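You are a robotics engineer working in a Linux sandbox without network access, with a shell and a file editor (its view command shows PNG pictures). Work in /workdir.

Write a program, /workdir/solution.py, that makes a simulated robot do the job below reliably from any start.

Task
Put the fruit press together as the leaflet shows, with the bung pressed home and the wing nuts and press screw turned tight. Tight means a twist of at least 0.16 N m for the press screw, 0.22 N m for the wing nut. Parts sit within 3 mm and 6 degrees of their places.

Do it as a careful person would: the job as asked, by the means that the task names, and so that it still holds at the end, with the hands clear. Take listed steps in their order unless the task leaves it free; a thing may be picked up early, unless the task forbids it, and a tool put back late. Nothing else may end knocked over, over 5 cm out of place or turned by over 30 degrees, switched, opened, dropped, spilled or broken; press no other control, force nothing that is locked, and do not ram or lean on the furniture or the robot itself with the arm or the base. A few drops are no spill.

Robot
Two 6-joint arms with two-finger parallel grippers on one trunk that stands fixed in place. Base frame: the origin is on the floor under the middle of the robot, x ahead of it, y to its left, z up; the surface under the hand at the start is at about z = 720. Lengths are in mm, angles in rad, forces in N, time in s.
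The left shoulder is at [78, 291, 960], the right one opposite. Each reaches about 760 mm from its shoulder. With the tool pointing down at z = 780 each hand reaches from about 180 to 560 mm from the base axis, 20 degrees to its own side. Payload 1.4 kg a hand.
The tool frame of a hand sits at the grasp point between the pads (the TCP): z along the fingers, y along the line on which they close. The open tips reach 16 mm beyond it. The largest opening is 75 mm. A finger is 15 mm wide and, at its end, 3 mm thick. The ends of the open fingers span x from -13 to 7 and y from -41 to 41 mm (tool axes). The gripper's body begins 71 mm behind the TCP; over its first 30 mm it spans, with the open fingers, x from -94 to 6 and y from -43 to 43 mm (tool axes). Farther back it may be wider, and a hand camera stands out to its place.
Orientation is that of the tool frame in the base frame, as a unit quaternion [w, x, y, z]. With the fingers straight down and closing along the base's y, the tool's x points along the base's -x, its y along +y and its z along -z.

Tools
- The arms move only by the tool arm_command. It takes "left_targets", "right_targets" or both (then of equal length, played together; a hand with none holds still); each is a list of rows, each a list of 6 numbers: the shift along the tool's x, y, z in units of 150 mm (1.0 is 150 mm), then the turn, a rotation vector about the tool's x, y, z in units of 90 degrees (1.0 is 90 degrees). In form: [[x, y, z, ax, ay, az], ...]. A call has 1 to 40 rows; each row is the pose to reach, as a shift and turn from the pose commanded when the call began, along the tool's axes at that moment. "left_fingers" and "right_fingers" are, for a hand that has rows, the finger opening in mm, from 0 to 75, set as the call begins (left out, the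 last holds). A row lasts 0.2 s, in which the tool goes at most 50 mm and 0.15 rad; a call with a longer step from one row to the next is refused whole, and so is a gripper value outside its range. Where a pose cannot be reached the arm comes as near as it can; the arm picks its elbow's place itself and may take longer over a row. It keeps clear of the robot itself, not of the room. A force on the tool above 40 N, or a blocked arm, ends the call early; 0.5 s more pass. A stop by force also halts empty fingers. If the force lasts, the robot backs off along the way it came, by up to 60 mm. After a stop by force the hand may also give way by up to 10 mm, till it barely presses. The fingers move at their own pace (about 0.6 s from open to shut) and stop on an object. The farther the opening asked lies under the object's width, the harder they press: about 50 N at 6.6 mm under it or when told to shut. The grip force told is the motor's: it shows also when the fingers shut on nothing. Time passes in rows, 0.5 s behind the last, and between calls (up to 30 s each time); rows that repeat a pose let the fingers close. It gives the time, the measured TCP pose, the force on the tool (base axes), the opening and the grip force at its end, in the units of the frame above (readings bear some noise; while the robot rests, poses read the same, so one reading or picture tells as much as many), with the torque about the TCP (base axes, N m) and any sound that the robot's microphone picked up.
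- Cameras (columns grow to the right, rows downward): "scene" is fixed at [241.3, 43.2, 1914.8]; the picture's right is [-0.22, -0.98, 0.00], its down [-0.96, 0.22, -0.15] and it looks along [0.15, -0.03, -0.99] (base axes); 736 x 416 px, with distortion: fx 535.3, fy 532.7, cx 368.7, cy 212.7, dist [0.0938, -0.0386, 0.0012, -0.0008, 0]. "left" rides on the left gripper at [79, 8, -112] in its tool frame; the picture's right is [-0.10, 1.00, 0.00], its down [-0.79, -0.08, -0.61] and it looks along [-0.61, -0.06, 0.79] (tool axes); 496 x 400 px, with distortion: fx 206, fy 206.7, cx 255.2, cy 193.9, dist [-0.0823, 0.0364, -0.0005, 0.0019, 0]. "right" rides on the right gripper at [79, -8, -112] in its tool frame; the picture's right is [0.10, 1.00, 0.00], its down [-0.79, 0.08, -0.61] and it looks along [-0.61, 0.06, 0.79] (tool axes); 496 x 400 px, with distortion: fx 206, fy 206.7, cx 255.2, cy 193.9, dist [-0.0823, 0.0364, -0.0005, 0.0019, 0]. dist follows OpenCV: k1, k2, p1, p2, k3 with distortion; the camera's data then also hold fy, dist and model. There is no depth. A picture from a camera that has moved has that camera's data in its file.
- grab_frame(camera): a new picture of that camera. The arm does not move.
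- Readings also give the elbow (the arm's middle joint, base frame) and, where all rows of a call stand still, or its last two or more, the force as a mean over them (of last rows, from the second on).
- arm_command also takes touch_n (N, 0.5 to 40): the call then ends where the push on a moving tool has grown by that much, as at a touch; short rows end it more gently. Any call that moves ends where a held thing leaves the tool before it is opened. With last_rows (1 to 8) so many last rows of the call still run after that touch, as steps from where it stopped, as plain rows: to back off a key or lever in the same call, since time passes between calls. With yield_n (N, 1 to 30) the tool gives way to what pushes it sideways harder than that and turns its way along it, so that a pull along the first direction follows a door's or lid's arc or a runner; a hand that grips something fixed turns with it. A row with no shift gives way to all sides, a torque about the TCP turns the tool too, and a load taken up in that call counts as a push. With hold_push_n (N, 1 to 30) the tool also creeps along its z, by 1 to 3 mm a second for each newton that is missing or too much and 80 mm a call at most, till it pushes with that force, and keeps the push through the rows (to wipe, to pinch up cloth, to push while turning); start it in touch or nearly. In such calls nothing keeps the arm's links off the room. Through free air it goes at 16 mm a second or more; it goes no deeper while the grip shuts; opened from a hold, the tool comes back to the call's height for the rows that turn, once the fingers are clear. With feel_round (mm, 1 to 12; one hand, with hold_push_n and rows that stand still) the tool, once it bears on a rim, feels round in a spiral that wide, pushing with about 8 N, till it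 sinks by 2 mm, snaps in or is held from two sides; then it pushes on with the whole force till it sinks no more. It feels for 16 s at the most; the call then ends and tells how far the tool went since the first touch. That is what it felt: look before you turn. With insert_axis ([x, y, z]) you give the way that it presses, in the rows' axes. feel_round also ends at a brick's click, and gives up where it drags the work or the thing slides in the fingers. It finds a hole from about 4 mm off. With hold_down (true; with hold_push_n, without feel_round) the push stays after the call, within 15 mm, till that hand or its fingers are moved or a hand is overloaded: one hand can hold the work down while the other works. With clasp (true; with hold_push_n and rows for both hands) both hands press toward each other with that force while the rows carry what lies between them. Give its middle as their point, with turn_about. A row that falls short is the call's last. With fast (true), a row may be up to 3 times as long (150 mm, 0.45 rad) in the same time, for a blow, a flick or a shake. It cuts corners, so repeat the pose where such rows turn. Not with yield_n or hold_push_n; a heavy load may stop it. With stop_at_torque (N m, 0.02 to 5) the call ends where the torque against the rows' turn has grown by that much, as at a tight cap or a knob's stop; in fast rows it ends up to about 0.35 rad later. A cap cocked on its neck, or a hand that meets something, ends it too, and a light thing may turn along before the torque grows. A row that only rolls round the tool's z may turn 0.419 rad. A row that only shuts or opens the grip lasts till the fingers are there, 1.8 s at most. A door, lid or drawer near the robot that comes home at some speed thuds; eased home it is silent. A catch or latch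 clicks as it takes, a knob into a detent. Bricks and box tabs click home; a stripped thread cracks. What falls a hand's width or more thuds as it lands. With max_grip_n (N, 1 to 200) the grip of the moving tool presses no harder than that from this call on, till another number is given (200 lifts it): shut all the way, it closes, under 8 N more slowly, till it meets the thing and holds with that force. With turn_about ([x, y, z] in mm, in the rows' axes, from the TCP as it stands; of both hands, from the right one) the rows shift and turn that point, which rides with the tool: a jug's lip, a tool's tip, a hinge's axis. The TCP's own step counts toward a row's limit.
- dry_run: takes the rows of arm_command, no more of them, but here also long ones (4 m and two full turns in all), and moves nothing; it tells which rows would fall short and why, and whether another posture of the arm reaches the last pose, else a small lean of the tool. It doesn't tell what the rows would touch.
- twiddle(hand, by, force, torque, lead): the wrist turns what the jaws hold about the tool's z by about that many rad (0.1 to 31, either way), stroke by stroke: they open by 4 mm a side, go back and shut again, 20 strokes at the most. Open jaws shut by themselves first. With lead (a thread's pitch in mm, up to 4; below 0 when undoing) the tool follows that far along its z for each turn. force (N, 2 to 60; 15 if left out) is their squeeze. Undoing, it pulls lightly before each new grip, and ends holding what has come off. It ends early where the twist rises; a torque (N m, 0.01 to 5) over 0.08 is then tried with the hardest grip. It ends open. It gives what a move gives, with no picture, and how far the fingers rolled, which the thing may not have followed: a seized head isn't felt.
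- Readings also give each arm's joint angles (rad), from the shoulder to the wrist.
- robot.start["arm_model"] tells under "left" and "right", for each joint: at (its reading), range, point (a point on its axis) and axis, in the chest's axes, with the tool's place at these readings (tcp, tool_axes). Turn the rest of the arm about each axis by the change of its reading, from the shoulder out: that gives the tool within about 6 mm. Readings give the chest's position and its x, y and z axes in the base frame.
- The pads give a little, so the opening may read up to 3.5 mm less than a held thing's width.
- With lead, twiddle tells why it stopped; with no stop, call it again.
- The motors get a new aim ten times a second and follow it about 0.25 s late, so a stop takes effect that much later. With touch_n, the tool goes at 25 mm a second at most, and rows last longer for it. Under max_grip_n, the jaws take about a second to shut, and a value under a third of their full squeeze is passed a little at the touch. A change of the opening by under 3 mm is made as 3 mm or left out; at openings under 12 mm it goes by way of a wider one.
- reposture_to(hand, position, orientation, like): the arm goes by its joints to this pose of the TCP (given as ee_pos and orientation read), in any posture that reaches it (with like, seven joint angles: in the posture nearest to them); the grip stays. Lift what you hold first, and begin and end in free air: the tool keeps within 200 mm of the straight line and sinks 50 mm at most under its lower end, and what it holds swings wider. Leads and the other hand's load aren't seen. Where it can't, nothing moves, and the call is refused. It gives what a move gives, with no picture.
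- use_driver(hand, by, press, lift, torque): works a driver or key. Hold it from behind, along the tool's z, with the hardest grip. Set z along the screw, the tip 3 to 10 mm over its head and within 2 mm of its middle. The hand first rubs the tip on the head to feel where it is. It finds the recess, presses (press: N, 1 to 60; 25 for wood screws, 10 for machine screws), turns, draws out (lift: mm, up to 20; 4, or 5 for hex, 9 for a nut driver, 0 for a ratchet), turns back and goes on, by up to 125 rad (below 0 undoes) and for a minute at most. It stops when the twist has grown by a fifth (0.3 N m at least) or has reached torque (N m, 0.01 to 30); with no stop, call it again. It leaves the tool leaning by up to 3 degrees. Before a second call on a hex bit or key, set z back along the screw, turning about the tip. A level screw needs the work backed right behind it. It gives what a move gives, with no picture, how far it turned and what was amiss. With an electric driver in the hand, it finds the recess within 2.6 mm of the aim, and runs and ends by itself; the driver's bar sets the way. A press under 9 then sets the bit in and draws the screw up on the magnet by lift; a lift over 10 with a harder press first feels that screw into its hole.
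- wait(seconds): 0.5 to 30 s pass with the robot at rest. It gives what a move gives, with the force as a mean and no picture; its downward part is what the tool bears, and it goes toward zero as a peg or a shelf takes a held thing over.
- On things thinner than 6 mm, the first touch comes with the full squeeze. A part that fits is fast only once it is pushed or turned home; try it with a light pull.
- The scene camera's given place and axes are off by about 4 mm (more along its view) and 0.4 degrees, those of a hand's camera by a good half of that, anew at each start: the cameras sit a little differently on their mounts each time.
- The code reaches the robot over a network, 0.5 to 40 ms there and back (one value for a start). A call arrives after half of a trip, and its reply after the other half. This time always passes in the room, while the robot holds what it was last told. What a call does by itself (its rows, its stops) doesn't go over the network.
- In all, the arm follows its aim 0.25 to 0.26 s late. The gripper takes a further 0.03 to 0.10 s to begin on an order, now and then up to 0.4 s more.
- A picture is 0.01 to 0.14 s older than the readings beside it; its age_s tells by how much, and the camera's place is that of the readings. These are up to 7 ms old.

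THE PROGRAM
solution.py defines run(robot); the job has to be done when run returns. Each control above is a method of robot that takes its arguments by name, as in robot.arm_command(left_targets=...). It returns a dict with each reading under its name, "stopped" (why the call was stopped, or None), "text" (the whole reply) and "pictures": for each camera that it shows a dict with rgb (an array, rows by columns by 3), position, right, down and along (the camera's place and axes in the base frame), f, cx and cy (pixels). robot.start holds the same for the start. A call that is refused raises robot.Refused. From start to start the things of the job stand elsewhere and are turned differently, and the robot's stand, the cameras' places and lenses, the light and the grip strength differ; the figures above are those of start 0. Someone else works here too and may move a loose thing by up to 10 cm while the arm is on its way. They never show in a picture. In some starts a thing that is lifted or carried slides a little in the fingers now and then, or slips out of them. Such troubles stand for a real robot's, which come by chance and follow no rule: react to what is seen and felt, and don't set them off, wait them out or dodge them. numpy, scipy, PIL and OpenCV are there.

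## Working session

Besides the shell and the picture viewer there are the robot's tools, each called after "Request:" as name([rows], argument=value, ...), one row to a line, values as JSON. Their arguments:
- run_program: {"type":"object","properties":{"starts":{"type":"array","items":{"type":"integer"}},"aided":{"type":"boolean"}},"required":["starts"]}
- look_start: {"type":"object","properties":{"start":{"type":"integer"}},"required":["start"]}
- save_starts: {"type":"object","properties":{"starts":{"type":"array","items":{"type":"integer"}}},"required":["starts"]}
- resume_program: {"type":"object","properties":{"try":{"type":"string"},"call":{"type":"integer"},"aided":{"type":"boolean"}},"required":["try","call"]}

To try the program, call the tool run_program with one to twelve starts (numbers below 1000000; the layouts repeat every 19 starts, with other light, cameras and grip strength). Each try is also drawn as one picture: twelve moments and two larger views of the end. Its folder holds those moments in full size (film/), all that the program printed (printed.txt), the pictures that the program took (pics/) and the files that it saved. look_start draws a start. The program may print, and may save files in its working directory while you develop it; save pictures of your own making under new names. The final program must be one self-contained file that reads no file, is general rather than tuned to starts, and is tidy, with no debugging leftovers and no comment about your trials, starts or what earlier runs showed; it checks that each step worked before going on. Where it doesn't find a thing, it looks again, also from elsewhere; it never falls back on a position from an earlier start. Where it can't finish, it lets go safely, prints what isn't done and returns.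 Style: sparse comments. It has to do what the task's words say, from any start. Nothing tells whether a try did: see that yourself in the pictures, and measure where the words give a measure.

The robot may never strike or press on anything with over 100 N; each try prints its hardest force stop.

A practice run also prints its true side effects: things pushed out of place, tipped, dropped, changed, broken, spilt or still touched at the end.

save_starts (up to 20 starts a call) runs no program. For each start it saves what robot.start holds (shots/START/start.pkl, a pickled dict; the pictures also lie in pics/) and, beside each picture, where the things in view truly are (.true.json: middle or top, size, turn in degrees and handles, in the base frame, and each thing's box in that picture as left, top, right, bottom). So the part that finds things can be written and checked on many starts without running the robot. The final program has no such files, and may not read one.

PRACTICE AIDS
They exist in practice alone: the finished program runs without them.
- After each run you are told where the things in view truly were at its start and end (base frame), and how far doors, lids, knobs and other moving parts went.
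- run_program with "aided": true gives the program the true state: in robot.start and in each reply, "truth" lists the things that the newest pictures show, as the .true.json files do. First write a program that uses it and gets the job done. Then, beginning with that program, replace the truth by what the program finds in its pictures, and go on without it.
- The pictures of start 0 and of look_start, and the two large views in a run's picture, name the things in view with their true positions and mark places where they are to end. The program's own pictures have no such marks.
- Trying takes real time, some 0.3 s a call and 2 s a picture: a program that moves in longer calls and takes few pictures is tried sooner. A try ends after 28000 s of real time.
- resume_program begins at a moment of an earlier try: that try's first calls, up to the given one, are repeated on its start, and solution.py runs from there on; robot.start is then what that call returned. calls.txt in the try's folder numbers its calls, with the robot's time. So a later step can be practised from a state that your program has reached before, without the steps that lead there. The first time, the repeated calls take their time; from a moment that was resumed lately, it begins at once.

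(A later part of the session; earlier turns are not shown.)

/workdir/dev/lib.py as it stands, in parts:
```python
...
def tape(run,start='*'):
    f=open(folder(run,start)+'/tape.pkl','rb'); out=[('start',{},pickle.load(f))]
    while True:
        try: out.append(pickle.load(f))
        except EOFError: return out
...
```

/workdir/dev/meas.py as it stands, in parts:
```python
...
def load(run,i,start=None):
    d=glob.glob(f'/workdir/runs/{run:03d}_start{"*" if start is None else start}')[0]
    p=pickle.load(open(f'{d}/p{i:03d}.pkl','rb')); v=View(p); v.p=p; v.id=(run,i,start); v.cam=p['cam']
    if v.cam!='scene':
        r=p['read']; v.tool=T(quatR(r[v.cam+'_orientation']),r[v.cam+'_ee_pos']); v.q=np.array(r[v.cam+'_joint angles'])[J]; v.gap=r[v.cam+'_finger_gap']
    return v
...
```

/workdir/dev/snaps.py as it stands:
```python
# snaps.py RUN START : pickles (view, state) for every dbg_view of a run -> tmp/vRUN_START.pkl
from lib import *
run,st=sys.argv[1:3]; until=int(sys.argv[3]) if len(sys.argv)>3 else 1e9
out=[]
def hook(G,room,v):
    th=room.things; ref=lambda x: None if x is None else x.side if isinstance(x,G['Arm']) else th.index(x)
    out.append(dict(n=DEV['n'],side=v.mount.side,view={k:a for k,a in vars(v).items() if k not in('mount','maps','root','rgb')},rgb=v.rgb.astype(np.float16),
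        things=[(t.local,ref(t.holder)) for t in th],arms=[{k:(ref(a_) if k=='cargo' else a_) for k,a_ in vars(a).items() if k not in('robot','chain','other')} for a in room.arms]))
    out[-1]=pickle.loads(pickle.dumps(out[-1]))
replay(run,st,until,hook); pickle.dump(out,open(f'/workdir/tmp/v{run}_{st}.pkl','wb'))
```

```bash
cd /workdir && cat dev/lib.py | head -80; python3 - <<'E'
import pickle, numpy as np
np.set_printoptions(precision=3, suppress=True, linewidth=200)
f=open('runs/058_start34/tape.pkl','rb'); s=pickle.load(f); i=0
while True:
    try: n,k,r=pickle.load(f)
    except EOFError: break
    i+=1
    if 634<=i<=643 or 652<=i<=656:
        print(i,n,{a:(np.round(np.array(b)*[150,150,150,90,90,90],1).tolist() if 'targets' in a else b) for a,b in k.items()})
        if n!='grab_frame': print('   ',r.get('right_ee_pos'),r.get('right_contact_force'),r.get('right_mean force'),r.get('right_joint angles'),r.get('right_finger_gap'), r.get('stopped'))
        if i==639: print(r['text'])
E
grep -i 'force\|hardest' runs/058_start34/printed.txt | head
```

```text
import sys,glob,pickle,os,time
os.environ['OMP_NUM_THREADS']=os.environ['OPENBLAS_NUM_THREADS']='1'
for f in sorted(glob.glob('/workdir/src/*.py'))+['/workdir/dev/debug.py']: exec(compile(open(f).read(),f,'exec'))
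DEV['dir']='/workdir/tmp'
def sheet(ims,cols,name='a'):
    h=max(i.shape[0] for i in ims); w=max(i.shape[1] for i in ims)
    ims=[np.pad(i,((0,h-i.shape[0]),(0,w-i.shape[1]),(0,0))) for i in ims]
    while len(ims)%cols: ims.append(ims[0]*0)
    cv2.imwrite(f'/workdir/tmp/{name}.png',np.vstack([np.hstack(ims[i:i+cols]) for i in range(0,len(ims),cols)]))
class End(BaseException): pass
def folder(run,start='*'): return glob.glob(f'/workdir/runs/{int(run):03d}_start{start}')[0]
class Replay:
    class Refused(Exception): pass
    def __init__(s,run,start='*',until=1e9):
        s.f=open(folder(run,start)+'/tape.pkl','rb'); s.start=pickle.load(s.f); s.until=until; DEV.update(n=0,calls=0,t=0.)
    def __getattr__(s,name):
        def call(**k):
            if DEV['calls']>=s.until: raise End('until')
            try: n,_,r=pickle.load(s.f)
            except EOFError: raise End('tape out')
            if n!=name: raise End(f'diverged at {DEV["calls"]}: {name} for {n}')
            DEV['calls']+=1; DEV['n']+=name=='grab_frame'; DEV['t']=r.get('time',DEV['t']); return r
        return call
def tape(run,start='*'):
    f=open(folder(run,start)+'/tape.pkl','rb'); out=[('start',{},pickle.load(f))]
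    while True:
        try: out.append(pickle.load(f))
        except EOFError: return out
def plot(curves,w=260,h=260,dots=True,title=''):
    im=np.full((h,w,3),255,np.uint8); A=np.vstack([np.c_[x,y] for x,y in curves]); lo,hi=A.min(0),A.max(0); hi=hi+1e-6
    f=lambda x,y: np.int32((np.c_[x,y]-lo)/(hi-lo)*[w-20,-(h-34)]+[10,h-16])
    if lo[1]<0<hi[1]: cv2.polylines(im,[f([lo[0],hi[0]],[0,0])],False,(200,200,200))
    for (x,y),c in zip(curves,itertools.cycle([(200,0,0),(0,0,220),(0,150,0),(0,150,200),(150,0,150),(0,0,0)])):
        if dots!='only': cv2.polylines(im,[f(x,y)],False,c,1,cv2.LINE_AA)
        if dots:
            for p in f(x,y): cv2.circle(im,tuple(p),1,c,-1)
    cv2.putText(im,'%s y %.2f..%.2f'%(title,lo[1],hi[1]),(2,12),0,.4,(0,0,0)); cv2.putText(im,'x %.2f..%.2f'%(lo[0],hi[0]),(2,h-3),0,.4,(0,0,0)); return im
import io,contextlib,types
def replay(run,st,until=1e9,hook=None):
    """Runs the run's own solution.py on its tape; returns its module namespace with ['H']."""
    G={}; exec(compile(open(folder(run,st)+'/solution.py').read(),'sol','exec'),G)
    R=Replay(run,st,until); G['DEV']=DEV; DEV['log']=io.StringIO(); G['Tap']=lambda r:r; G['save_state']=lambda h,*a:G.update(H=h)
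    G['dbg_view']=lambda room,v,text='': hook and hook(G,room,v)
    try: G['run'](R)
    except (End,Exception) as e: print("replay end:",e)
    DEV['log']=None; return G
def job(run,st,name=None):
    h=Job(Replay(run,st))
    if name: load_state(h,name if '/' in name else folder(run,st)+'/'+name+'.pkl')
    return h
def snaps(run,st):
    """Yields (n, job, view) with the state as it was at each dbg_view."""
    f=f'/workdir/tmp/v{run}_{st}.pkl'
    if not os.path.exists(f): os.system(f'cd /workdir/dev; python3 snaps.py {run} {st} >/dev/null')
    h=job(run,st); th=h.room.things; ref=lambda x: None if x is None else getattr(h,x) if isinstance(x,str) else th[x]
    for s in pickle.load(open(f,'rb')):
        for t,(l,o) in zip(th,s['things']): t.local,t.holder=l,ref(o)
        h.room.area=WORK_AREA[:2]+around(h.base.middle,510)[2:]
        for a,d in zip(h.arms,s['arms']): vars(a).update(d); a.cargo=ref(a.cargo)
        v=View.__new__(View); vars(v).update(s['view']); v.mount=getattr(h,s['side']); v.maps={}; v.rgb=s['rgb'].astype(np.float32); v.root=np.sqrt(v.rgb+10); v.n=s['n']
        yield s['n'],h,v
RUNS={s:r for r,ss in ((22,(0,1,3,4,5,6)),(23,(7,8,9,10,11,13)),(24,(14,15,16,17,18)),(21,(2,12))) for s in ss}
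def assemble(h):
    b=h.base; h.strainer.put(b.pose@shift(z=FLOOR),b); h.cage.put(b.pose@pose(rz(90),(0,0,FLOOR)),b)
    for s,slot in zip(h.staves,SLOTS): s.put(h.cage.pose@slot,h.cage)
    h.ram.put(b.pose@shift(z=FLOOR+20),b); h.beam.put(b.pose@pose(rz(90),(0,0,SHOULDER)),b); h.bung.put(b.pose@shift(DRAIN,0,FLOOR-7.2),b)
def topview(h,x=(250,780),y=(-480,330),sc=.55,text='',extra=()):
    im=np.full((int((x[1]-x[0])*sc),int((y[1]-y[0])*sc),3),235,np.uint8)
    f=lambda P: np.int32(np.c_[(y[1]-P[:,1])*sc,(x[1]-P[:,0])*sc]*8)
    col=dict(steel=(170,170,170),cream=(255,60,60),brown=(60,90,130),wood=(90,170,220),red=(40,40,200),brass=(0,160,0),black=(0,0,0))
    S=[(carry(t.pose,s),t) for t in h.room.known() for s in t.part.solids]
    for P,t in sorted(S,key=lambda a:a[0][:,2].max()+1000*(a[1].part.size<30)):
        c=col[t.part.colour] if t is not h.leaflet else (200,220,220)
        if t is h.base and P[:,2].max()<TABLE+18: c=(120,120,200)
        if t is h.base and P[:,2].max()>TABLE+36: c=(70,70,70)
        if t is h.base and 18<P[:,2].max()-TABLE<27: cv2.polylines(im,[cv2.convexHull(f(P))],True,c,1,cv2.LINE_AA,3); continue
        cv2.fillConvexPoly(im,cv2.convexHull(f(P)),c,cv2.LINE_AA,3)
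    for P,c in extra: cv2.polylines(im,[f(np.array(P))],False,c,1,cv2.LINE_AA,3)
    cv2.putText(im,str(text),(3,16),0,.6,(0,0,0),2); return im
def frames(h,run,st,wanted):
634 grab_frame {'camera': 'right'}
635 arm_command {'right_targets': [[-8.1, 2.6, -0.3, -1.6, -1.6, -3.4], [-8.1, 2.6, -0.3, -1.6, -1.6, -3.4], [-8.1, 2.6, -0.3, -1.6, -1.6, -3.4]]}
    [329.5, -331.7, 764.9] [0.1, -0.8, 0.0] [0.39, 0.14, 0.52] [-0.199, 0.213, 0.0, 2.669, -0.213, 1.332, -0.421] 52.8 None
636 arm_command {'right_targets': [[7.2, 0.7, 4.1, -0.2, 0.7, 0.4], [11.5, 0.7, 10.5, -0.4, 0.8, 0.5], [15.2, 0.7, 16.1, -0.6, 0.9, 0.5], [17.2, 0.5, 19.9, -0.7, 1.0, 0.6], [18.1, 0.3, 21.7, -0.7, 1.0, 0.6], [18.1, 0.3, 21.7, -0.7, 1.0, 0.6]]}
    [326.5, -332.8, 738.1] [0.2, 0.4, 1.6] None [-0.209, 0.353, 0.0, 2.677, -0.346, 1.319, -0.429] 52.8 None
637 arm_command {'right_targets': [[-10.7, -2.3, -4.4, 0.5, -1.9, -0.3], [-10.7, -2.3, -4.4, 0.5, -1.9, -0.3], [-10.7, -2.3, -4.4, 0.5, -1.9, -0.3]]}
    [328.2, -332.0, 739.6] [0.2, -1.0, -0.8] [0.96, 0.06, -1.4] [-0.211, 0.349, 0.0, 2.677, -0.347, 1.312, -0.429] 52.8 None
638 arm_command {'right_targets': [[1.4, -3.6, -0.3, 1.3, 0.7, 0.1], [1.4, -3.6, -0.3, 1.3, 0.7, 0.1], [1.4, -3.6, -0.3, 1.3, 0.7, 0.1]]}
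    [328.3, -332.7, 739.3] [1.4, -0.4, -0.6] [1.3, -0.21, -1.28] [-0.209, 0.349, 0.0, 2.679, -0.349, 1.318, -0.428] 52.8 None
639 arm_command {'right_targets': [[10.3, 6.9, 6.7, -1.1, 2.8, 0.9], [8.6, 5.5, 9.2, -0.7, 1.9, 0.6], [8.6, 5.5, 9.2, -0.7, 1.9, 0.6]]}
    [325.8, -331.3, 736.4] [-2.0, -1.8, 5.9] None [-0.202, 0.36, 0.0, 2.679, -0.349, 1.326, -0.424] 52.8 stopped in row 3 (right hand): the force on the tool passed its limit at 40 N (the readings are from after the stop); the commanded pose is now the measured one
time: 1068.0
left_ee_pos: [225.0, 517.9, 1010.3]
left_orientation: [0.044, -0.093, 0.995, 0.001]
left_contact_force: [0.3, 0.2, 0.4]
left_ft_torque: [0.0, 0.01, -0.03]
left_finger_gap: 39.0
left_gripper_force: 0.0
left_joint angles: [-0.859, 0.08, 0.0, 1.609, 1.388, 1.511, -0.67]
left_elbow: [87.1, 331.1, 1222.9]
right_ee_pos: [325.8, -331.3, 736.4]
right_orientation: [0.248, -0.134, 0.958, 0.045]
right_contact_force: [-2.0, -1.8, 5.9]
right_ft_torque: [0.07, 0.02, 0.14]
right_finger_gap: 52.8
right_gripper_force: 0.0
right_joint angles: [-0.202, 0.36, 0.0, 2.679, -0.349, 1.326, -0.424]
right_elbow: [170.9, -323.1, 1207.1]
right joints allow a turn about the tool's z of: [2.618, -1.571]
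chest position: [-0.1, 0.2, 960.0]
chest axes: [[1.0, 0.0, 0.0001], [0.0, 1.0, -0.0001], [-0.0001, 0.0001, 1.0]]
stops so far: 1, the hardest at 40 N
stopped in row 3 (right hand): the force on the tool passed its limit at 40 N (the readings are from after the stop); the commanded pose is now the measured one
640 wait {'seconds': 0.5}
    [325.8, -331.4, 736.6] [0.6, 0.2, 0.0] [0.21, 0.17, 0.85] [-0.202, 0.36, 0.0, 2.679, -0.347, 1.326, -0.424] 52.8 None
641 reposture_to {'hand': 'right', 'position': [325.7972165470658, -331.390816549155, 736.5875750931116], 'like': [-0.2024853768619505, 0.3591635294496858, 0.0, 2.6781986068563723, -0.347377007219138, 1.3262448669044962, -0.42408322802488674], 'orientation': [0.24807034843212994, -0.1341335849405303, 0.9583731148395799, 0.04461228947772778]}
    [325.8, -331.4, 736.5] [1.1, 0.5, -0.2] None [-0.204, 0.36, 0.0, 2.679, -0.347, 1.326, -0.424] 52.8 None
642 wait {'seconds': 0.5}
    [325.8, -331.4, 736.5] [0.3, 0.9, 0.3] [-0.07, 0.04, -0.07] [-0.204, 0.36, 0.0, 2.679, -0.347, 1.326, -0.424] 52.8 None
643 reposture_to {'hand': 'left', 'position': [224.99372994478014, 517.892999569224, 1010.311084481249], 'like': [-0.8589577125517203, 0.08065701090225436, 0.0, 1.6091198420710229, 1.3875048104260173, 1.5109532619908137, -0.6700505321058821], 'orientation': [0.04390616143013834, -0.09331427871801543, 0.994667870273906, 0.000722648309439369]}
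    [325.8, -331.4, 736.5] [-0.2, -0.3, -0.1] None [-0.204, 0.36, 0.0, 2.679, -0.347, 1.326, -0.424] 52.8 None
652 arm_command {'right_targets': [[-3.3, -1.8, 1.8, 0.4, -0.8, -0.2], [-3.3, -1.8, 1.8, 0.4, -0.8, -0.2], [-3.3, -1.8, 1.8, 0.4, -0.8, -0.2]]}
    [328.0, -332.3, 766.4] [-0.5, -0.8, -0.9] [0.18, -0.29, -1.1] [-0.206, 0.204, 0.0, 2.66, -0.183, 1.321, -0.436] 52.8 None
653 arm_command {'right_targets': [[13.9, 5.2, 5.7, -1.2, 1.7, 0.4], [17.3, 5.6, 12.5, -1.7, 1.4, 0.3], [20.1, 6.8, 18.4, -2.2, 1.1, 0.3], [22.3, 6.8, 22.4, -2.2, 1.1, 0.3], [23.5, 6.8, 24.3, -2.2, 1.1, 0.3], [23.5, 6.8, 24.3, -2.2, 1.1, 0.3]]}
    [328.2, -332.9, 740.3] [0.4, 1.1, 0.8] None [-0.211, 0.346, 0.0, 2.672, -0.33, 1.314, -0.442] 52.8 None
654 arm_command {'right_targets': [[4.4, 2.8, 1.8, 0.1, 0.9, 1.2], [5.4, 2.7, 3.5, 0.1, 0.9, 1.2], [5.4, 2.7, 3.5, 0.1, 0.9, 1.2]]}
    [326.3, -331.3, 736.1] [-1.0, -0.9, 4.7] None [-0.208, 0.363, 0.0, 2.677, -0.349, 1.314, -0.438] 52.8 None
655 arm_command {'right_targets': [[0.0, 0.0, 0.0, 0.0, -0.0, -0.0]], 'max_grip_n': 200, 'right_fingers': 0.0}
    [326.8, -331.6, 736.1] [-1.0, 0.1, 5.5] [-1.36, -0.53, 4.71] [-0.208, 0.363, 0.0, 2.677, -0.353, 1.314, -0.436] 39.0 None
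656 arm_command {'right_targets': [[-8.9, -3.8, -2.3, 0.5, -1.1, -0.9], [-8.9, -3.8, -2.3, 0.5, -1.1, -0.9]], 'max_grip_n': 200, 'right_fingers': 0.0}
    [327.0, -332.0, 736.5] [-1.6, 0.8, 2.2] None [-0.209, 0.363, 0.0, 2.676, -0.353, 1.314, -0.436] 39.0 None
```

```bash
cd /workdir/runs/058_start31 && awk -F/ '$1>=640 && $1<=740' log.txt | grep -v 'weigh\|alike\| try \|camera' | cut -c1-200 | head -90
```

```text
640/134 1041   gap 10.50 11 [-1.82  2.06  2.4 ]
643/135 1049   in hand [-0.49  0.51 -0.07 -0.15 -0.1   0.04] 0.60 0.61 31
644/135 1052   settled [-0.37  0.56  1.27]
648/135 1057   back out 21
652/136 1063 FIND? wing nut[401.3 298.5 720.0 yaw 132.7 slant 0.0]
654/137 1068 FIND wing nut[402.5 298.1 720.1 yaw 131.1 slant 0.0]
654/137 1068 SAVE 16 cross beam
654/137 1068 plan wing nut 4.89 carries 1 right tilts (hd 0 tilt 50) (hd -45 tilt 50) width 40.60 to [385.9 -210.3 728.4 yaw -146.1 slant 90.0]
657/138 1080   spot wing nut[716.2 -106.2 733.5 yaw 140.3 slant 125.0] 0.37 27 0.31
657/138 1080 FAILED the wing nut lies otherwise 
657/138 1080 plan wing nut 4.84 carries 1 right tilts (hd 0 tilt 55) (hd -45 tilt 55) width 31.56 to [371.4 -202.3 733.5 yaw 95.3 slant 125.0]
659/139 1083   spot wing nut[716.7 -106.5 733.5 yaw 140.3 slant 125.0] 0.30 5 0.04
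661/140 1085   spot wing nut[719.0 -108.6 733.5 yaw 144.3 slant 125.0] 0.36 58 0.09
666/140 1093   at grasp [-1.62  0.05 -3.69]
667/140 1094   on table [-3.33  1.1  -0.24] 2.00
669/140 1097   gap 0.00 31.56 [-5.72  0.58 -0.74]
670/140 1098 FAILED the wing nut was missed 
671/140 1101 plan wing nut 5.38 carries 1 right tilts (hd -8 tilt 55) (hd -53 tilt 55) width 29.91 to [371.5 -203.0 733.5 yaw 99.3 slant 125.0]
673/141 1104   spot wing nut[722.1 -104.6 733.5 yaw 144.8 slant 125.0] 0.16 31 0.00
673/141 1104 FAILED the wing nut is not where it was 
675/142 1106 FIND wing nut[?]
676/143 1106 FIND? wing nut[695.7 -103.0 728.5 yaw 137.0 slant 89.9]
678/144 1110 FIND wing nut[719.8 -94.8 728.4 yaw -88.5 slant 91.7]
678/144 1110 plan wing nut 3.75 carries 1 right tilts (hd 2 tilt 52) (hd 135 tilt -20) width 40 to [320.0 -201.6 722.9 yaw 45.0 slant 20.0]
680/145 1114   spot wing nut[708.3 -101.5 733.5 yaw 169.2 slant 124.9] 0.25 28 0.51
680/145 1114 FAILED the wing nut is not where it was 
681/146 1114 FIND? wing nut[708.1 -102.7 733.5 yaw 174.8 slant 124.7]
683/147 1117 FIND wing nut[718.4 -94.2 728.3 yaw -88.0 slant 91.8]
683/147 1117 plan wing nut 4.35 carries 1 right tilts (hd 2 tilt 52) (hd 135 tilt -20) width 40 to [320.0 -201.6 722.9 yaw 45.0 slant 20.0]
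685/148 1120   spot wing nut[700.8 -94.9 728.4 yaw 129.3 slant 89.8] 0.46 22 0.18
685/148 1120 FAILED the wing nut lies otherwise 
685/148 1120 plan wing nut 6.33 carries 1 right tilts (hd 8 tilt 50) (hd -38 tilt 50) width 37.70 to [369.6 -200.5 728.4 yaw 84.3 slant 89.8]
687/149 1124   spot wing nut[698.7 -91.4 728.4 yaw 132.8 slant 89.8] 0.47 18 0.61
689/150 1127   spot wing nut[720.3 -95.5 728.6 yaw -91.8 slant 89.9] 0.37 85 0.12
689/150 1127 FAILED the wing nut lies otherwise 
690/150 1131 plan wing nut 6.06 carries 1 right tilts (hd 8 tilt 50) (hd 53 tilt 50) width 40.61 to [347.7 -174.4 728.4 yaw -46.8 slant 89.9]
692/151 1134   spot wing nut[718.3 -103.7 733.5 yaw -129.7 slant 125.0] 0.53 22 0.41
692/151 1134 FAILED the wing nut lies otherwise 
692/151 1134 plan wing nut 7.05 carries 2 right tilts (hd 50 tilt 40) (hd -0 tilt 40) width 11 to [360.0 -212.1 728.4 yaw 180.0 slant 90.0]
694/152 1139   spot wing nut[718.0 -95.6 728.5 yaw -90.6 slant 90.1] 0.33 79 0.51
694/152 1139 FAILED the wing nut lies otherwise 
695/152 1141 plan wing nut 4.92 carries 1 right tilts (hd 7 tilt 50) (hd -38 tilt 50) width 40.59 to [347.3 -209.1 728.4 yaw -135.6 slant 90.1]
697/153 1145   spot wing nut[717.6 -95.8 728.5 yaw -90.0 slant 90.1] 0.47 36 0.22
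699/154 1148   spot wing nut[721.2 -95.3 728.8 yaw -91.0 slant 90.1] 0.41 85 0.09
703/154 1154   at grasp [1.15 0.74 0.4 ]
704/154 1155   on table [-2.   -0.35 -0.17] 2.00
706/154 1159   gap 0.00 40.59 [-6.34 -0.84 -1.81]
707/154 1161 FAILED the wing nut was missed 
708/154 1164 plan wing nut 6.72 carries 1 right tilts (hd 7 tilt 50) (hd 52 tilt 50) width 40.60 to [347.6 -174.3 728.4 yaw -46.0 slant 90.1]
710/155 1167   spot wing nut[722.0 -100.4 728.8 yaw -91.0 slant 90.1] 0.07 11 0.00
712/156 1169   spot wing nut[702.7 -89.1 728.4 yaw 157.5 slant 90.0] 0.33 72 0.49
712/156 1169 FAILED the wing nut lies otherwise 
713/156 1173 plan wing nut 6.07 carries 1 right tilts (hd 8 tilt 50) (hd -38 tilt 50) width 30.88 to [370.3 -205.6 728.4 yaw 112.5 slant 90.0]
715/157 1176   spot wing nut[702.7 -89.6 728.4 yaw 155.3 slant 90.0] 0.29 28 0.00
717/158 1178   spot wing nut[715.6 -90.7 728.4 yaw -136.2 slant 90.0] 0.37 78 0.45
717/158 1178 FAILED the wing nut lies otherwise 
718/158 1182 plan wing nut 5.30 carries 1 right tilts (hd 15 tilt 50) (hd -30 tilt 50) width 30.63 to [359.8 -212.1 728.4 yaw 178.8 slant 90.0]
720/159 1185   spot wing nut[710.3 -92.0 728.4 yaw -134.3 slant 90.0] 0.17 36 0.05
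720/159 1185 FAILED the wing nut is not where it was 
721/160 1185 FIND wing nut[?]
722/161 1185 FIND? wing nut[676.4 -74.2 733.5 yaw 45.2 slant 125.0]
724/162 1189 FIND wing nut[691.6 -96.6 728.4 yaw -164.5 slant 90.0]
724/162 1189 plan wing nut 9.13 carries 2 right tilts (hd 15 tilt 50) (hd -30 tilt 50) width 11 to [334.8 -190.7 728.4 yaw 150.0 slant 90.0]
726/163 1193   spot wing nut[695.9 -95.0 728.4 yaw -162.4 slant 90.0] 0.34 38 0.34
726/163 1193 FAILED the wing nut lies otherwise 
726/163 1193 plan wing nut 5.27 carries 1 right tilts (hd 15 tilt 50) (hd 105 tilt 50) width 22.15 to [330.0 1.6 728.4 yaw -72.4 slant 90.0]
728/164 1197   spot wing nut[697.8 -94.4 728.5 yaw -162.9 slant 90.0] 0.33 43 0.37
730/165 1199   spot wing nut[694.2 -95.8 728.4 yaw -167.0 slant 90.2] 0.41 77 0.19
735/165 1206   at grasp [-1.24  0.2  -1.27]
736/165 1207   on table [-2.16 -0.88 -0.45] 1.94
738/165 1211   gap 10.50 22.15 [-7.7  -2.48 -5.46]
```

```bash
cd /workdir && cat dev/ov.py; grep -i 'nut' runs/058_start31/printed.txt | head; ls runs/058_start31 | grep -v '^o[0-9]' | head -50; sed -n 80,140p dev/lib.py
```

```text
import sys,cv2,glob,numpy as np
# ov.py RUN START cols scale n1 n2 ...  (optional crop via env C=x0,y0,x1,y1 in picture px)
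import os
d=glob.glob('/workdir/runs/%03d_start%s'%(int(sys.argv[1]),sys.argv[2]))[0]; cols=int(sys.argv[3]); sc=float(sys.argv[4]); ims=[]
for n in sys.argv[5:]:
    a=cv2.imread(d+'/o%03d.jpg'%int(n))
    if os.environ.get('C'): x0,y0,x1,y1=[3*int(v) for v in os.environ['C'].split(',')]; a=a[y0:y1,x0:x1].copy(); cv2.putText(a,n,(3,30),0,1,(0,255,255),2)
    ims.append(cv2.resize(a,None,fx=sc/3,fy=sc/3,interpolation=cv2.INTER_AREA))
h=max(i.shape[0] for i in ims); w=max(i.shape[1] for i in ims); ims=[np.pad(i,((0,h-i.shape[0]),(0,w-i.shape[1]),(0,0))) for i in ims]
while len(ims)%cols: ims.append(ims[0]*0)
cv2.imwrite('/workdir/tmp/a.png',np.vstack([np.hstack(ims[i:i+cols]) for i in range(0,len(ims),cols)]))
calls.txt
film
film.png
log.txt
pics
printed.txt
s0.pkl
s1.pkl
s10.pkl
s11.pkl
s12.pkl
s13.pkl
s14.pkl
s15.pkl
s16.pkl
s17.pkl
s18.pkl
s19.pkl
s2.pkl
s20.pkl
s21.pkl
s3.pkl
s4.pkl
s5.pkl
s6.pkl
s7.pkl
s8.pkl
s9.pkl
solution.py
survey.pkl
tape.pkl
def frames(h,run,st,wanted):
    """Yields (n, view) from a tape, with the arms as they were read."""
    f=open(folder(run,st)+'/tape.pkl','rb'); pickle.load(f); n=0
    while n<max(wanted):
        name,k,r=pickle.load(f)
        if name=='grab_frame':
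            n+=1
            if n in wanted:
                side=k['camera']; arm=None if side=='scene' else getattr(h,side)
                if arm: arm.correction=np.eye(4)
                v=h.view(r['pictures'][side],arm); v.n=n; yield n,v
        else:
            for a in h.arms:
                if a.side+'_joint angles' in r: a.note(r)
```

```bash
cd /workdir/dev && python3 ov.py 58 31 3 1.0 138 140 144 150 154 165; cd ..; grep 'SURVEY' runs/058_start31/log.txt | cut -c1-700; awk -F/ '$1>=738 && $1<=790' runs/058_start31/log.txt | grep -v 'weigh\|alike\| try \|camera' | cut -c1-200 | head -40
```

```text
25/11 39 SURVEY base[494.9 8.9 720.6 yaw -0.1 slant 0.0] rack[539.7 -246.4 720.3 yaw -0.1 slant 0.0] basket cage[548.1 221.5 719.9 yaw -113.2 slant 0.0] cross beam[388.5 14.0 720.2 yaw 97.2 slant 0.0] press ram[371.2 225.9 720.0 yaw 2.9 slant 0.0] strainer disc[381.8 401.9 720.0 yaw -0.4 slant 0.0] block[389.5 -321.5 719.4 yaw -0.2 slant 0.0] bung[735.2 -239.0 729.0 yaw -45.6 slant 90.0] leaflet[702.5 141.0 720.0 yaw 5.2 slant 0.0] wing nut[364.2 -413.7 728.4 yaw -177.0 slant 90.0] wing nut[727.2 -110.5 728.4 yaw -101.1 slant 90.0] press screw[389.5 -321.5 723.4 yaw 89.8 slant 0.0]
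738/165 1211   gap 10.50 22.15 [-7.7  -2.48 -5.46]
746/166 1228 FIND? wing nut[321.2 5.8 728.4 yaw -75.9 slant 90.1]
749/167 1238 FIND wing nut[323.4 4.2 728.4 yaw -75.3 slant 90.0]
749/167 1238 plan wing nut 3.52 carries 1 left tilts (hd -165 tilt -5) (hd -45 tilt 55) width 40 to [320.0 378.4 724.2 yaw 45.0 slant 30.0]
751/168 1244   spot wing nut[322.5 5.7 728.4 yaw -77.4 slant 90.1] 0.54 81 0.86
753/169 1246   spot wing nut[321.9 5.0 728.5 yaw -75.7 slant 90.1] 0.42 77 0.61
757/169 1252   at grasp [ 0.69 -0.37  0.15]
758/169 1254   on table [ 0.96 -0.18  3.18] 3.47
760/169 1256   gap 37.80 40 [-0.03  0.49  2.54]
763/170 1264   in hand [-0.03  0.12 -0.02 -0.25 -1.32  0.56] 0.48 0.48 61
764/170 1267   settled [1.63 2.23 1.54]
771/171 1276 FIND wing nut[?]
772/172 1276 FIND wing nut[?]
773/173 1276 FIND wing nut[?]
775/174 1285 FIND? wing nut[322.6 382.3 720.0 yaw 65.0 slant 0.0]
777/175 1288 FIND wing nut[322.7 382.0 720.1 yaw 66.2 slant 0.0]
777/175 1288 SAVE 17 cross beam
778/175 1290 plan cross beam 3.80 carries 1 left tilts (hd -83 tilt 50) (hd -83 tilt 50) width 32 to [357.6 22.3 720.2 yaw 97.2 slant 0.0]
780/176 1295   spot cross beam[388.0 14.0 720.3 yaw 97.1 slant 0.0] 0.86 84 0.19
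782/177 1297   spot cross beam[388.7 12.6 720.4 yaw 97.2 slant 0.0] 0.68 105 0.12
785/177 1302   at grasp [-0.15  0.32 -0.89]
786/177 1303   gap 31.60 32 [ 0.36  0.41 -1.03]
```

View /workdir/tmp/a.png

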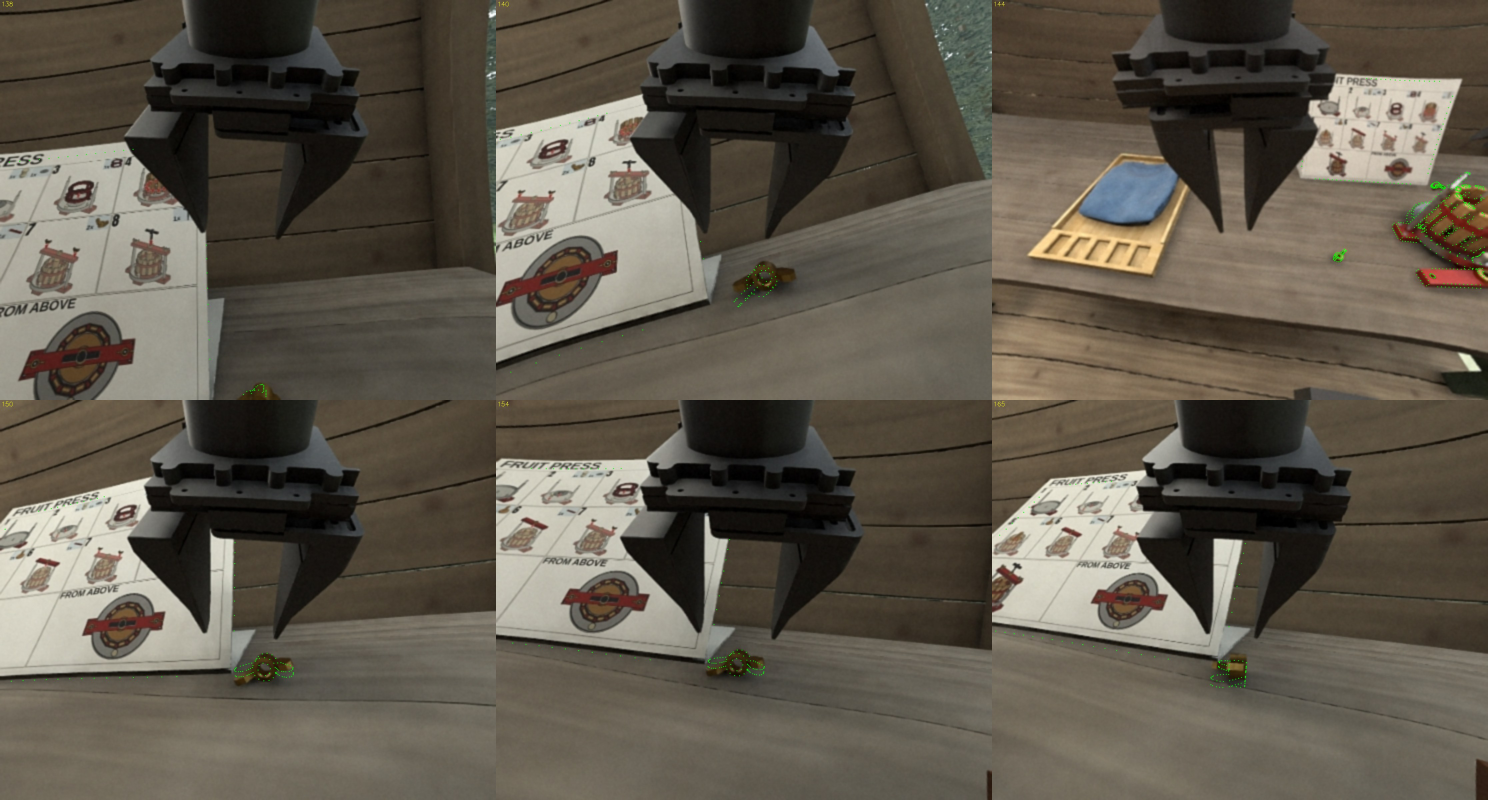

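Request:
save_starts(starts=[19,20,21,22,23,24,25,26,27,28,29,30,31,32,33,34,35,38])

```text
shots/19: start.pkl, pics/000_scene.true.json, pics/000_right.true.json, pics/000_left.true.json
shots/20: start.pkl, pics/000_scene.true.json, pics/000_right.true.json, pics/000_left.true.json
shots/21: start.pkl, pics/000_scene.true.json, pics/000_right.true.json, pics/000_left.true.json
shots/22: start.pkl, pics/000_scene.true.json, pics/000_right.true.json, pics/000_left.true.json
shots/23: start.pkl, pics/000_scene.true.json, pics/000_right.true.json, pics/000_left.true.json
shots/24: start.pkl, pics/000_scene.true.json, pics/000_right.true.json, pics/000_left.true.json
shots/25: start.pkl, pics/000_scene.true.json, pics/000_right.true.json, pics/000_left.true.json
shots/26: start.pkl, pics/000_scene.true.json, pics/000_right.true.json, pics/000_left.true.json
shots/27: start.pkl, pics/000_scene.true.json, pics/000_right.true.json, pics/000_left.true.json
shots/28: start.pkl, pics/000_scene.true.json, pics/000_right.true.json, pics/000_left.true.json
shots/29: start.pkl, pics/000_scene.true.json, pics/000_right.true.json, pics/000_left.true.json
shots/30: start.pkl, pics/000_scene.true.json, pics/000_right.true.json, pics/000_left.true.json
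shots/31: start.pkl, pics/000_scene.true.json, pics/000_right.true.json, pics/000_left.true.json
shots/32: start.pkl, pics/000_scene.true.json, pics/000_right.true.json, pics/000_left.true.json
shots/33: start.pkl, pics/000_scene.true.json, pics/000_right.true.json, pics/000_left.true.json
shots/34: start.pkl, pics/000_scene.true.json, pics/000_right.true.json, pics/000_left.true.json
shots/35: start.pkl, pics/000_scene.true.json, pics/000_right.true.json, pics/000_left.true.json
shots/38: start.pkl, pics/000_scene.true.json, pics/000_right.true.json, pics/000_left.true.json
```

```bash
cd /workdir/dev && cat snaps.py; rm -f ../tmp/v58_31.pkl; (timeout 560 python3 snaps.py 58 31 760 > /dev/null 2>&1 &) ; cd ..; grep -h 'ram at' runs/05[4568]_start*/log.txt | cut -c1-200; ls -la tmp/*.pkl | head -30; df -h /workdir | tail -1
```

```text
# snaps.py RUN START : pickles (view, state) for every dbg_view of a run -> tmp/vRUN_START.pkl
from lib import *
run,st=sys.argv[1:3]; until=int(sys.argv[3]) if len(sys.argv)>3 else 1e9
out=[]
def hook(G,room,v):
    th=room.things; ref=lambda x: None if x is None else x.side if isinstance(x,G['Arm']) else th.index(x)
    out.append(dict(n=DEV['n'],side=v.mount.side,view={k:a for k,a in vars(v).items() if k not in('mount','maps','root','rgb')},rgb=v.rgb.astype(np.float16),
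        things=[(t.local,ref(t.holder)) for t in th],arms=[{k:(ref(a_) if k=='cargo' else a_) for k,a_ in vars(a).items() if k not in('robot','chain','other')} for a in room.arms]))
    out[-1]=pickle.loads(pickle.dumps(out[-1]))
replay(run,st,until,hook); pickle.dump(out,open(f'/workdir/tmp/v{run}_{st}.pkl','wb'))
536/107 917   ram at [-0.72 -1.11 -0.03] 0.80 60 cage [-0.55 -0.34  0.03] left (hd 40 tilt 25)
554/110 943   ram at [-0.23  4.52 -0.04] 0.79 60 cage [0.04 0.33 0.02] left (hd -120 tilt -5)
574/113 975   ram at [ 0.46  0.79 -0.08] 0.87 60 cage [0.06 0.47 0.04] left (hd -120 tilt -5)
592/116 1002   ram at [-0.83  6.15 -0.03] 0.75 58 cage [0.08 0.56 0.03] left (hd -120 tilt -5)
612/119 1031   ram at [ 0.53 -1.08 -0.05] 0.79 60 cage [0.07 0.52 0.03] left (hd -120 tilt -5)
630/122 1058   ram at [ 0.32 -2.42 -0.07] 0.81 60 cage [0.03 0.54 0.03] left (hd -120 tilt -5)
648/125 1084   ram at [ 1.3   0.46 -0.08] 0.85 60 cage [0.01 0.57 0.04] left (hd -120 tilt -5)
667/128 1113   ram at [ 2.89  0.18 -0.05] 0.81 60 cage [-0.04  0.46  0.04] left (hd -120 tilt -5)
686/131 1141   ram at [ 0.69  0.18 -0.06] 0.84 60 cage [0.11 0.37 0.03] left (hd -120 tilt -5)
520/111 889   ram at [ 0.88  0.4  -0.02] 0.84 61 cage [-0.15 -0.26  0.03] left (hd -140 tilt -5)
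532/105 921   ram at [ 0.15  0.62 -0.04] 0.81 63 cage [0.1  0.06 0.01] left (hd -120 tilt -5)
518/112 865   ram at [-1.27  1.92 -0.02] 0.77 59 cage [ 0.1  -0.32  0.03] left (hd -40 tilt 25)
535/115 888   ram at [ 1.9  -1.1  -0.01] 0.70 66 cage [-0.1  -0.17  0.03] left (hd -40 tilt 24)
554/118 912   ram at [ 0.83 -1.04  0.01] 0.73 64 cage [ 0.03 -0.34  0.03] left (hd -40 tilt 25)
559/117 991   ram at [-1.6   1.42 -0.05] 0.77 60 cage [ 0.09 -0.26  0.02] left (hd -120 tilt -5)
577/120 1017   ram at [-0.2  -0.29 -0.02] 0.85 60 cage [ 0.06 -0.14  0.01] left (hd -120 tilt -5)
541/110 895   ram at [ 1.09  1.83 -0.09] 0.87 60 cage [ 0.08 -0.25  0.03] left (hd -120 tilt -5)
558/113 922   ram at [-0.19  0.97 -0.07] 0.88 60 cage [-0.05 -0.32  0.02] left (hd -120 tilt -5)
579/126 973   ram at [-1.42  5.39 -0.06] 0.72 62 cage [0.15 0.32 0.04] left (hd -140 tilt -15)
599/129 1013   ram at [ 1.35  0.1  -0.08] 0.92 60 cage [0.29 0.51 0.03] left (hd -140 tilt -15)
519/109 872   ram at [-1.76  2.53 -0.06] 0.81 61 cage [-0.22  0.1   0.04] left (hd -140 tilt -5)
539/112 902   ram at [ 0.19  0.92 -0.07] 0.91 60 cage [-0.21  0.12  0.04] left (hd -140 tilt -5)
562/117 924   ram at [ 0.06 -0.38 -0.08] 0.87 60 cage [-0.34 -0.5   0.04] right (hd 141 tilt -15)
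527/112 853   ram at [-0.92  0.76 -0.05] 0.84 60 cage [-0.03 -0.41  0.03] left (hd -140 tilt -15)
566/114 978   ram at [-2.3   0.26 -0.07] 0.84 62 cage [ 0.06 -0.18  0.02] left (hd -140 tilt -15)
584/117 1007   ram at [ 0.47 -0.92 -0.09] 0.84 62 cage [0.05 0.05 0.01] left (hd -140 tilt -15)
585/124 945   ram at [-0.62  1.9  -0.02] 0.79 60 cage [ 0.24 -0.07  0.02] left (hd -40 tilt 24)
606/127 971   ram at [ 0.93  0.85 -0.01] 0.71 63 cage [ 0.45 -0.18  0.03] left (hd -40 tilt 25)
521/109 895   ram at [ 0.18  0.5  -0.03] 0.66 63 cage [ 0.2  -0.22 -0.01] left (hd 40 tilt 24)
931/206 1722   ram at [-0.9  -0.45  0.01] 0.48 57 cage [ 0.04 -0.   -0.01] left (hd -41 tilt 34)
562/113 938   ram at [-1.53  2.01 -0.03] 0.74 61 cage [ 0.03 -0.23  0.02] left (hd -140 tilt -5)
582/116 967   ram at [ 0.18  1.5  -0.08] 0.84 60 cage [ 0.06 -0.26  0.02] left (hd -140 tilt -5)
601/119 996   ram at [ 0.71  0.14 -0.04] 0.85 62 cage [ 0.07 -0.25  0.01] left (hd -140 tilt -4)
594/128 1003   ram at [-1.48  2.24 -0.01] 0.80 60 cage [-0.01 -0.24  0.02] left (hd -40 tilt 24)
619/131 1034   ram at [-1.3  -0.34 -0.  ] 0.81 60 cage [ 0.06 -0.14  0.02] left (hd -40 tilt 25)
-rw-r--r-- 1 agent agent      2514 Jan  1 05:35 tmp/cams44_10.pkl
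-rw-r--r-- 1 agent agent     19296 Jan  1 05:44 tmp/cams44_11.pkl
-rw-r--r-- 1 agent agent     47709 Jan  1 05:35 tmp/cams44_15.pkl
-rw-r--r-- 1 agent agent     42785 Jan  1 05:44 tmp/cams44_3.pkl
-rw-r--r-- 1 agent agent     26501 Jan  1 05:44 tmp/cams45_0.pkl
-rw-r--r-- 1 agent agent     31020 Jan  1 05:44 tmp/cams45_4.pkl
-rw-r--r-- 1 agent agent      6797 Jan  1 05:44 tmp/cams45_8.pkl
-rw-r--r-- 1 agent agent     31067 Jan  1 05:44 tmp/cams45_9.pkl
-rw-r--r-- 1 agent agent     55535 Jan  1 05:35 tmp/cams46_12.pkl
-rw-r--r-- 1 agent agent       656 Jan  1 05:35 tmp/cams46_13.pkl
-rw-r--r-- 1 agent agent     54918 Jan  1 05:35 tmp/cams46_14.pkl
-rw-r--r-- 1 agent agent     29299 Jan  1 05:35 tmp/cams46_5.pkl
-rw-r--r-- 1 agent agent     59331 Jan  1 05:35 tmp/cams46_8.pkl
-rw-r--r-- 1 agent agent      1562 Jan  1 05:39 tmp/meas.pkl
-rw-r--r-- 1 agent agent     12058 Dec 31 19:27 tmp/s2.pkl
-rw-r--r-- 1 agent agent     12062 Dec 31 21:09 tmp/s21_12_481.pkl
-rw-r--r-- 1 agent agent     12058 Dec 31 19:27 tmp/s7.pkl
-rw-r--r-- 1 agent agent     11893 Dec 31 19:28 tmp/s8.pkl
-rw-r--r-- 1 agent agent     12336 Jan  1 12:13 tmp/survey0.pkl
-rw-r--r-- 1 agent agent     12336 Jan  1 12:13 tmp/survey1.pkl
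-rw-r--r-- 1 agent agent     12336 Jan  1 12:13 tmp/survey10.pkl
-rw-r--r-- 1 agent agent     12336 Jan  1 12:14 tmp/survey11.pkl
-rw-r--r-- 1 agent agent     12336 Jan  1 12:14 tmp/survey12.pkl
-rw-r--r-- 1 agent agent     12336 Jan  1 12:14 tmp/survey13.pkl
-rw-r--r-- 1 agent agent     12336 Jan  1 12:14 tmp/survey14.pkl
-rw-r--r-- 1 agent agent     12336 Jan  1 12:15 tmp/survey15.pkl
-rw-r--r-- 1 agent agent     12336 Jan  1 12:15 tmp/survey16.pkl
-rw-r--r-- 1 agent agent     12336 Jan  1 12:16 tmp/survey17.pkl
-rw-r--r-- 1 agent agent     12336 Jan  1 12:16 tmp/survey18.pkl
-rw-r--r-- 1 agent agent     12336 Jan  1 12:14 tmp/survey2.pkl
/dev/vda        252G  8.4G   73G  11% /
```

```bash
cd /workdir/dev && python3 ov.py 58 33 2 1.6 205 206; awk -F/ '$1>=915 && $1<=935' ../runs/058_start33/log.txt | grep -v 'weigh\|alike\| try ' | cut -c1-200; grep SURVEY -A2 ../runs/058_start33/log.txt | cut -c1-600; python3 - <<'E'
import json
for t in json.load(open('/workdir/shots/31/pics/000_scene.true.json')):
    print(t if not isinstance(t,dict) else {k:v for k,v in t.items() if k!='box'})
E
```

```text
916/204 1703   camera [-1.16 -1.1  -2.59] [-0.08  0.1  -0.17] 196.64 139.27 {}
916/204 1703   in hand [ 0.    0.14 -0.   -0.04 -0.05  0.01] 0.68 0.68 87
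916/204 1703   off [-0.9  -0.54  1.61]
920/204 1708   settled [ 2.23 -1.23  2.99]
921/204 1709   lower 65.01 [  0.31  -0.22 -64.71] [ 4.2 -2.  -0.2]
922/204 1711   lower 44.71 [  0.24  -0.43 -43.98] [ 3.9 -1.7 -1.1]
923/204 1713   lower 23.98 [  1.22   0.1  -21.28] [ 0.6 -0.4  0.3]
924/204 1714   lower 1.28 [ 1.29  0.31 -1.12] [ 0.1 -0.9  0.1]
928/205 1718   camera [-0.9  -0.73 -3.05] [-0.09  0.02  0.04] 317.13 317.52 {}
928/205 1718 PLACED press ram[494.9 10.1 764.9 yaw 0.1 slant 0.8] [-0.95 -0.63 -1.07  0.26  0.73 -0.  ] 0.41 56
928/205 1718 PLACED press ram[495.6 10.7 806.5 yaw 0.1 slant 1.4] [-0.3  -0.01 40.58  1.38  0.39 -0.  ] 0.25 72
928/205 1718   hits 329.41 280.15
931/206 1722   camera [-2.11 -1.13 -0.07] [ 0.22 -0.19 -0.94] 134.52 167.51 {}
931/206 1722   ram at [-0.9  -0.45  0.01] 0.48 57 cage [ 0.04 -0.   -0.01] left (hd -41 tilt 34)
931/206 1722 SAVE 15 press ram
931/206 1722 plan wing nut 3.23 carries 1 left tilts (hd -72 tilt 40) (hd 90 tilt -30) width 40 to [340.0 160.8 722.9 yaw 0.0 slant 20.0]
933/207 1726   camera [-0.14  0.49 -1.29] [ 0.07  0.04 -0.02] 14.23 51.17 wing nut[393.2 -237.2 728.5 yaw -162.0 slant 90.0]
933/207 1726   spot wing nut[393.1 -237.1 728.7 yaw -162.1 slant 90.0] 0.59 84 0.60
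935/208 1729   camera [-0.17  0.88 -3.45] [ 0.19  0.09 -0.06] 22.06 59.57 wing nut[391.1 -237.2 728.7 yaw -161.7 slant 90.0]
935/208 1729   spot wing nut[390.8 -236.7 729.0 yaw -162.6 slant 90.0] 0.73 85 0.31
25/11 39 SURVEY base[495.9 10.7 719.9 yaw 0.1 slant 0.0] rack[541.5 -244.6 720.4 yaw 0.1 slant 0.0] basket cage[528.0 260.0 720.2 yaw -114.2 slant 0.0] cross beam[375.8 -59.2 720.0 yaw 101.7 slant 0.0] press ram[334.1 142.4 719.7 yaw -0.9 slant 0.0] strainer disc[365.8 333.5 720.0 yaw -3.3 slant 0.0] block[391.4 -320.4 719.6 yaw -0.1 slant 0.0] bung[302.4 -234.0 729.4 yaw -23.8 slant 89.9] leaflet[707.7 99.7 720.0 yaw -11.2 slant 0.0] wing nut[388.1 -238.0 728.5 yaw -162.4 slant 90.0] wing nut[447.6 -304.3 728.5 yaw 46.4 slant 90.0] press screw[391.4 -320.4 723.6 yaw 89.9 slant 0.0]
  left [-6.33 -6.85 -0.22  0.1  -0.85 -0.12  0.15  0.04 -1.71  2.02 -1.43  1.33  1.29  5.52 -0.06  0.02  0.  ]
  right [-10.58   0.39   0.69  -0.12  -0.65  -0.16   0.02  -0.08  -2.94  -0.94  -1.92   0.1   -1.78  -0.4   -0.19  -0.01  -0.01]
time_s
things
```

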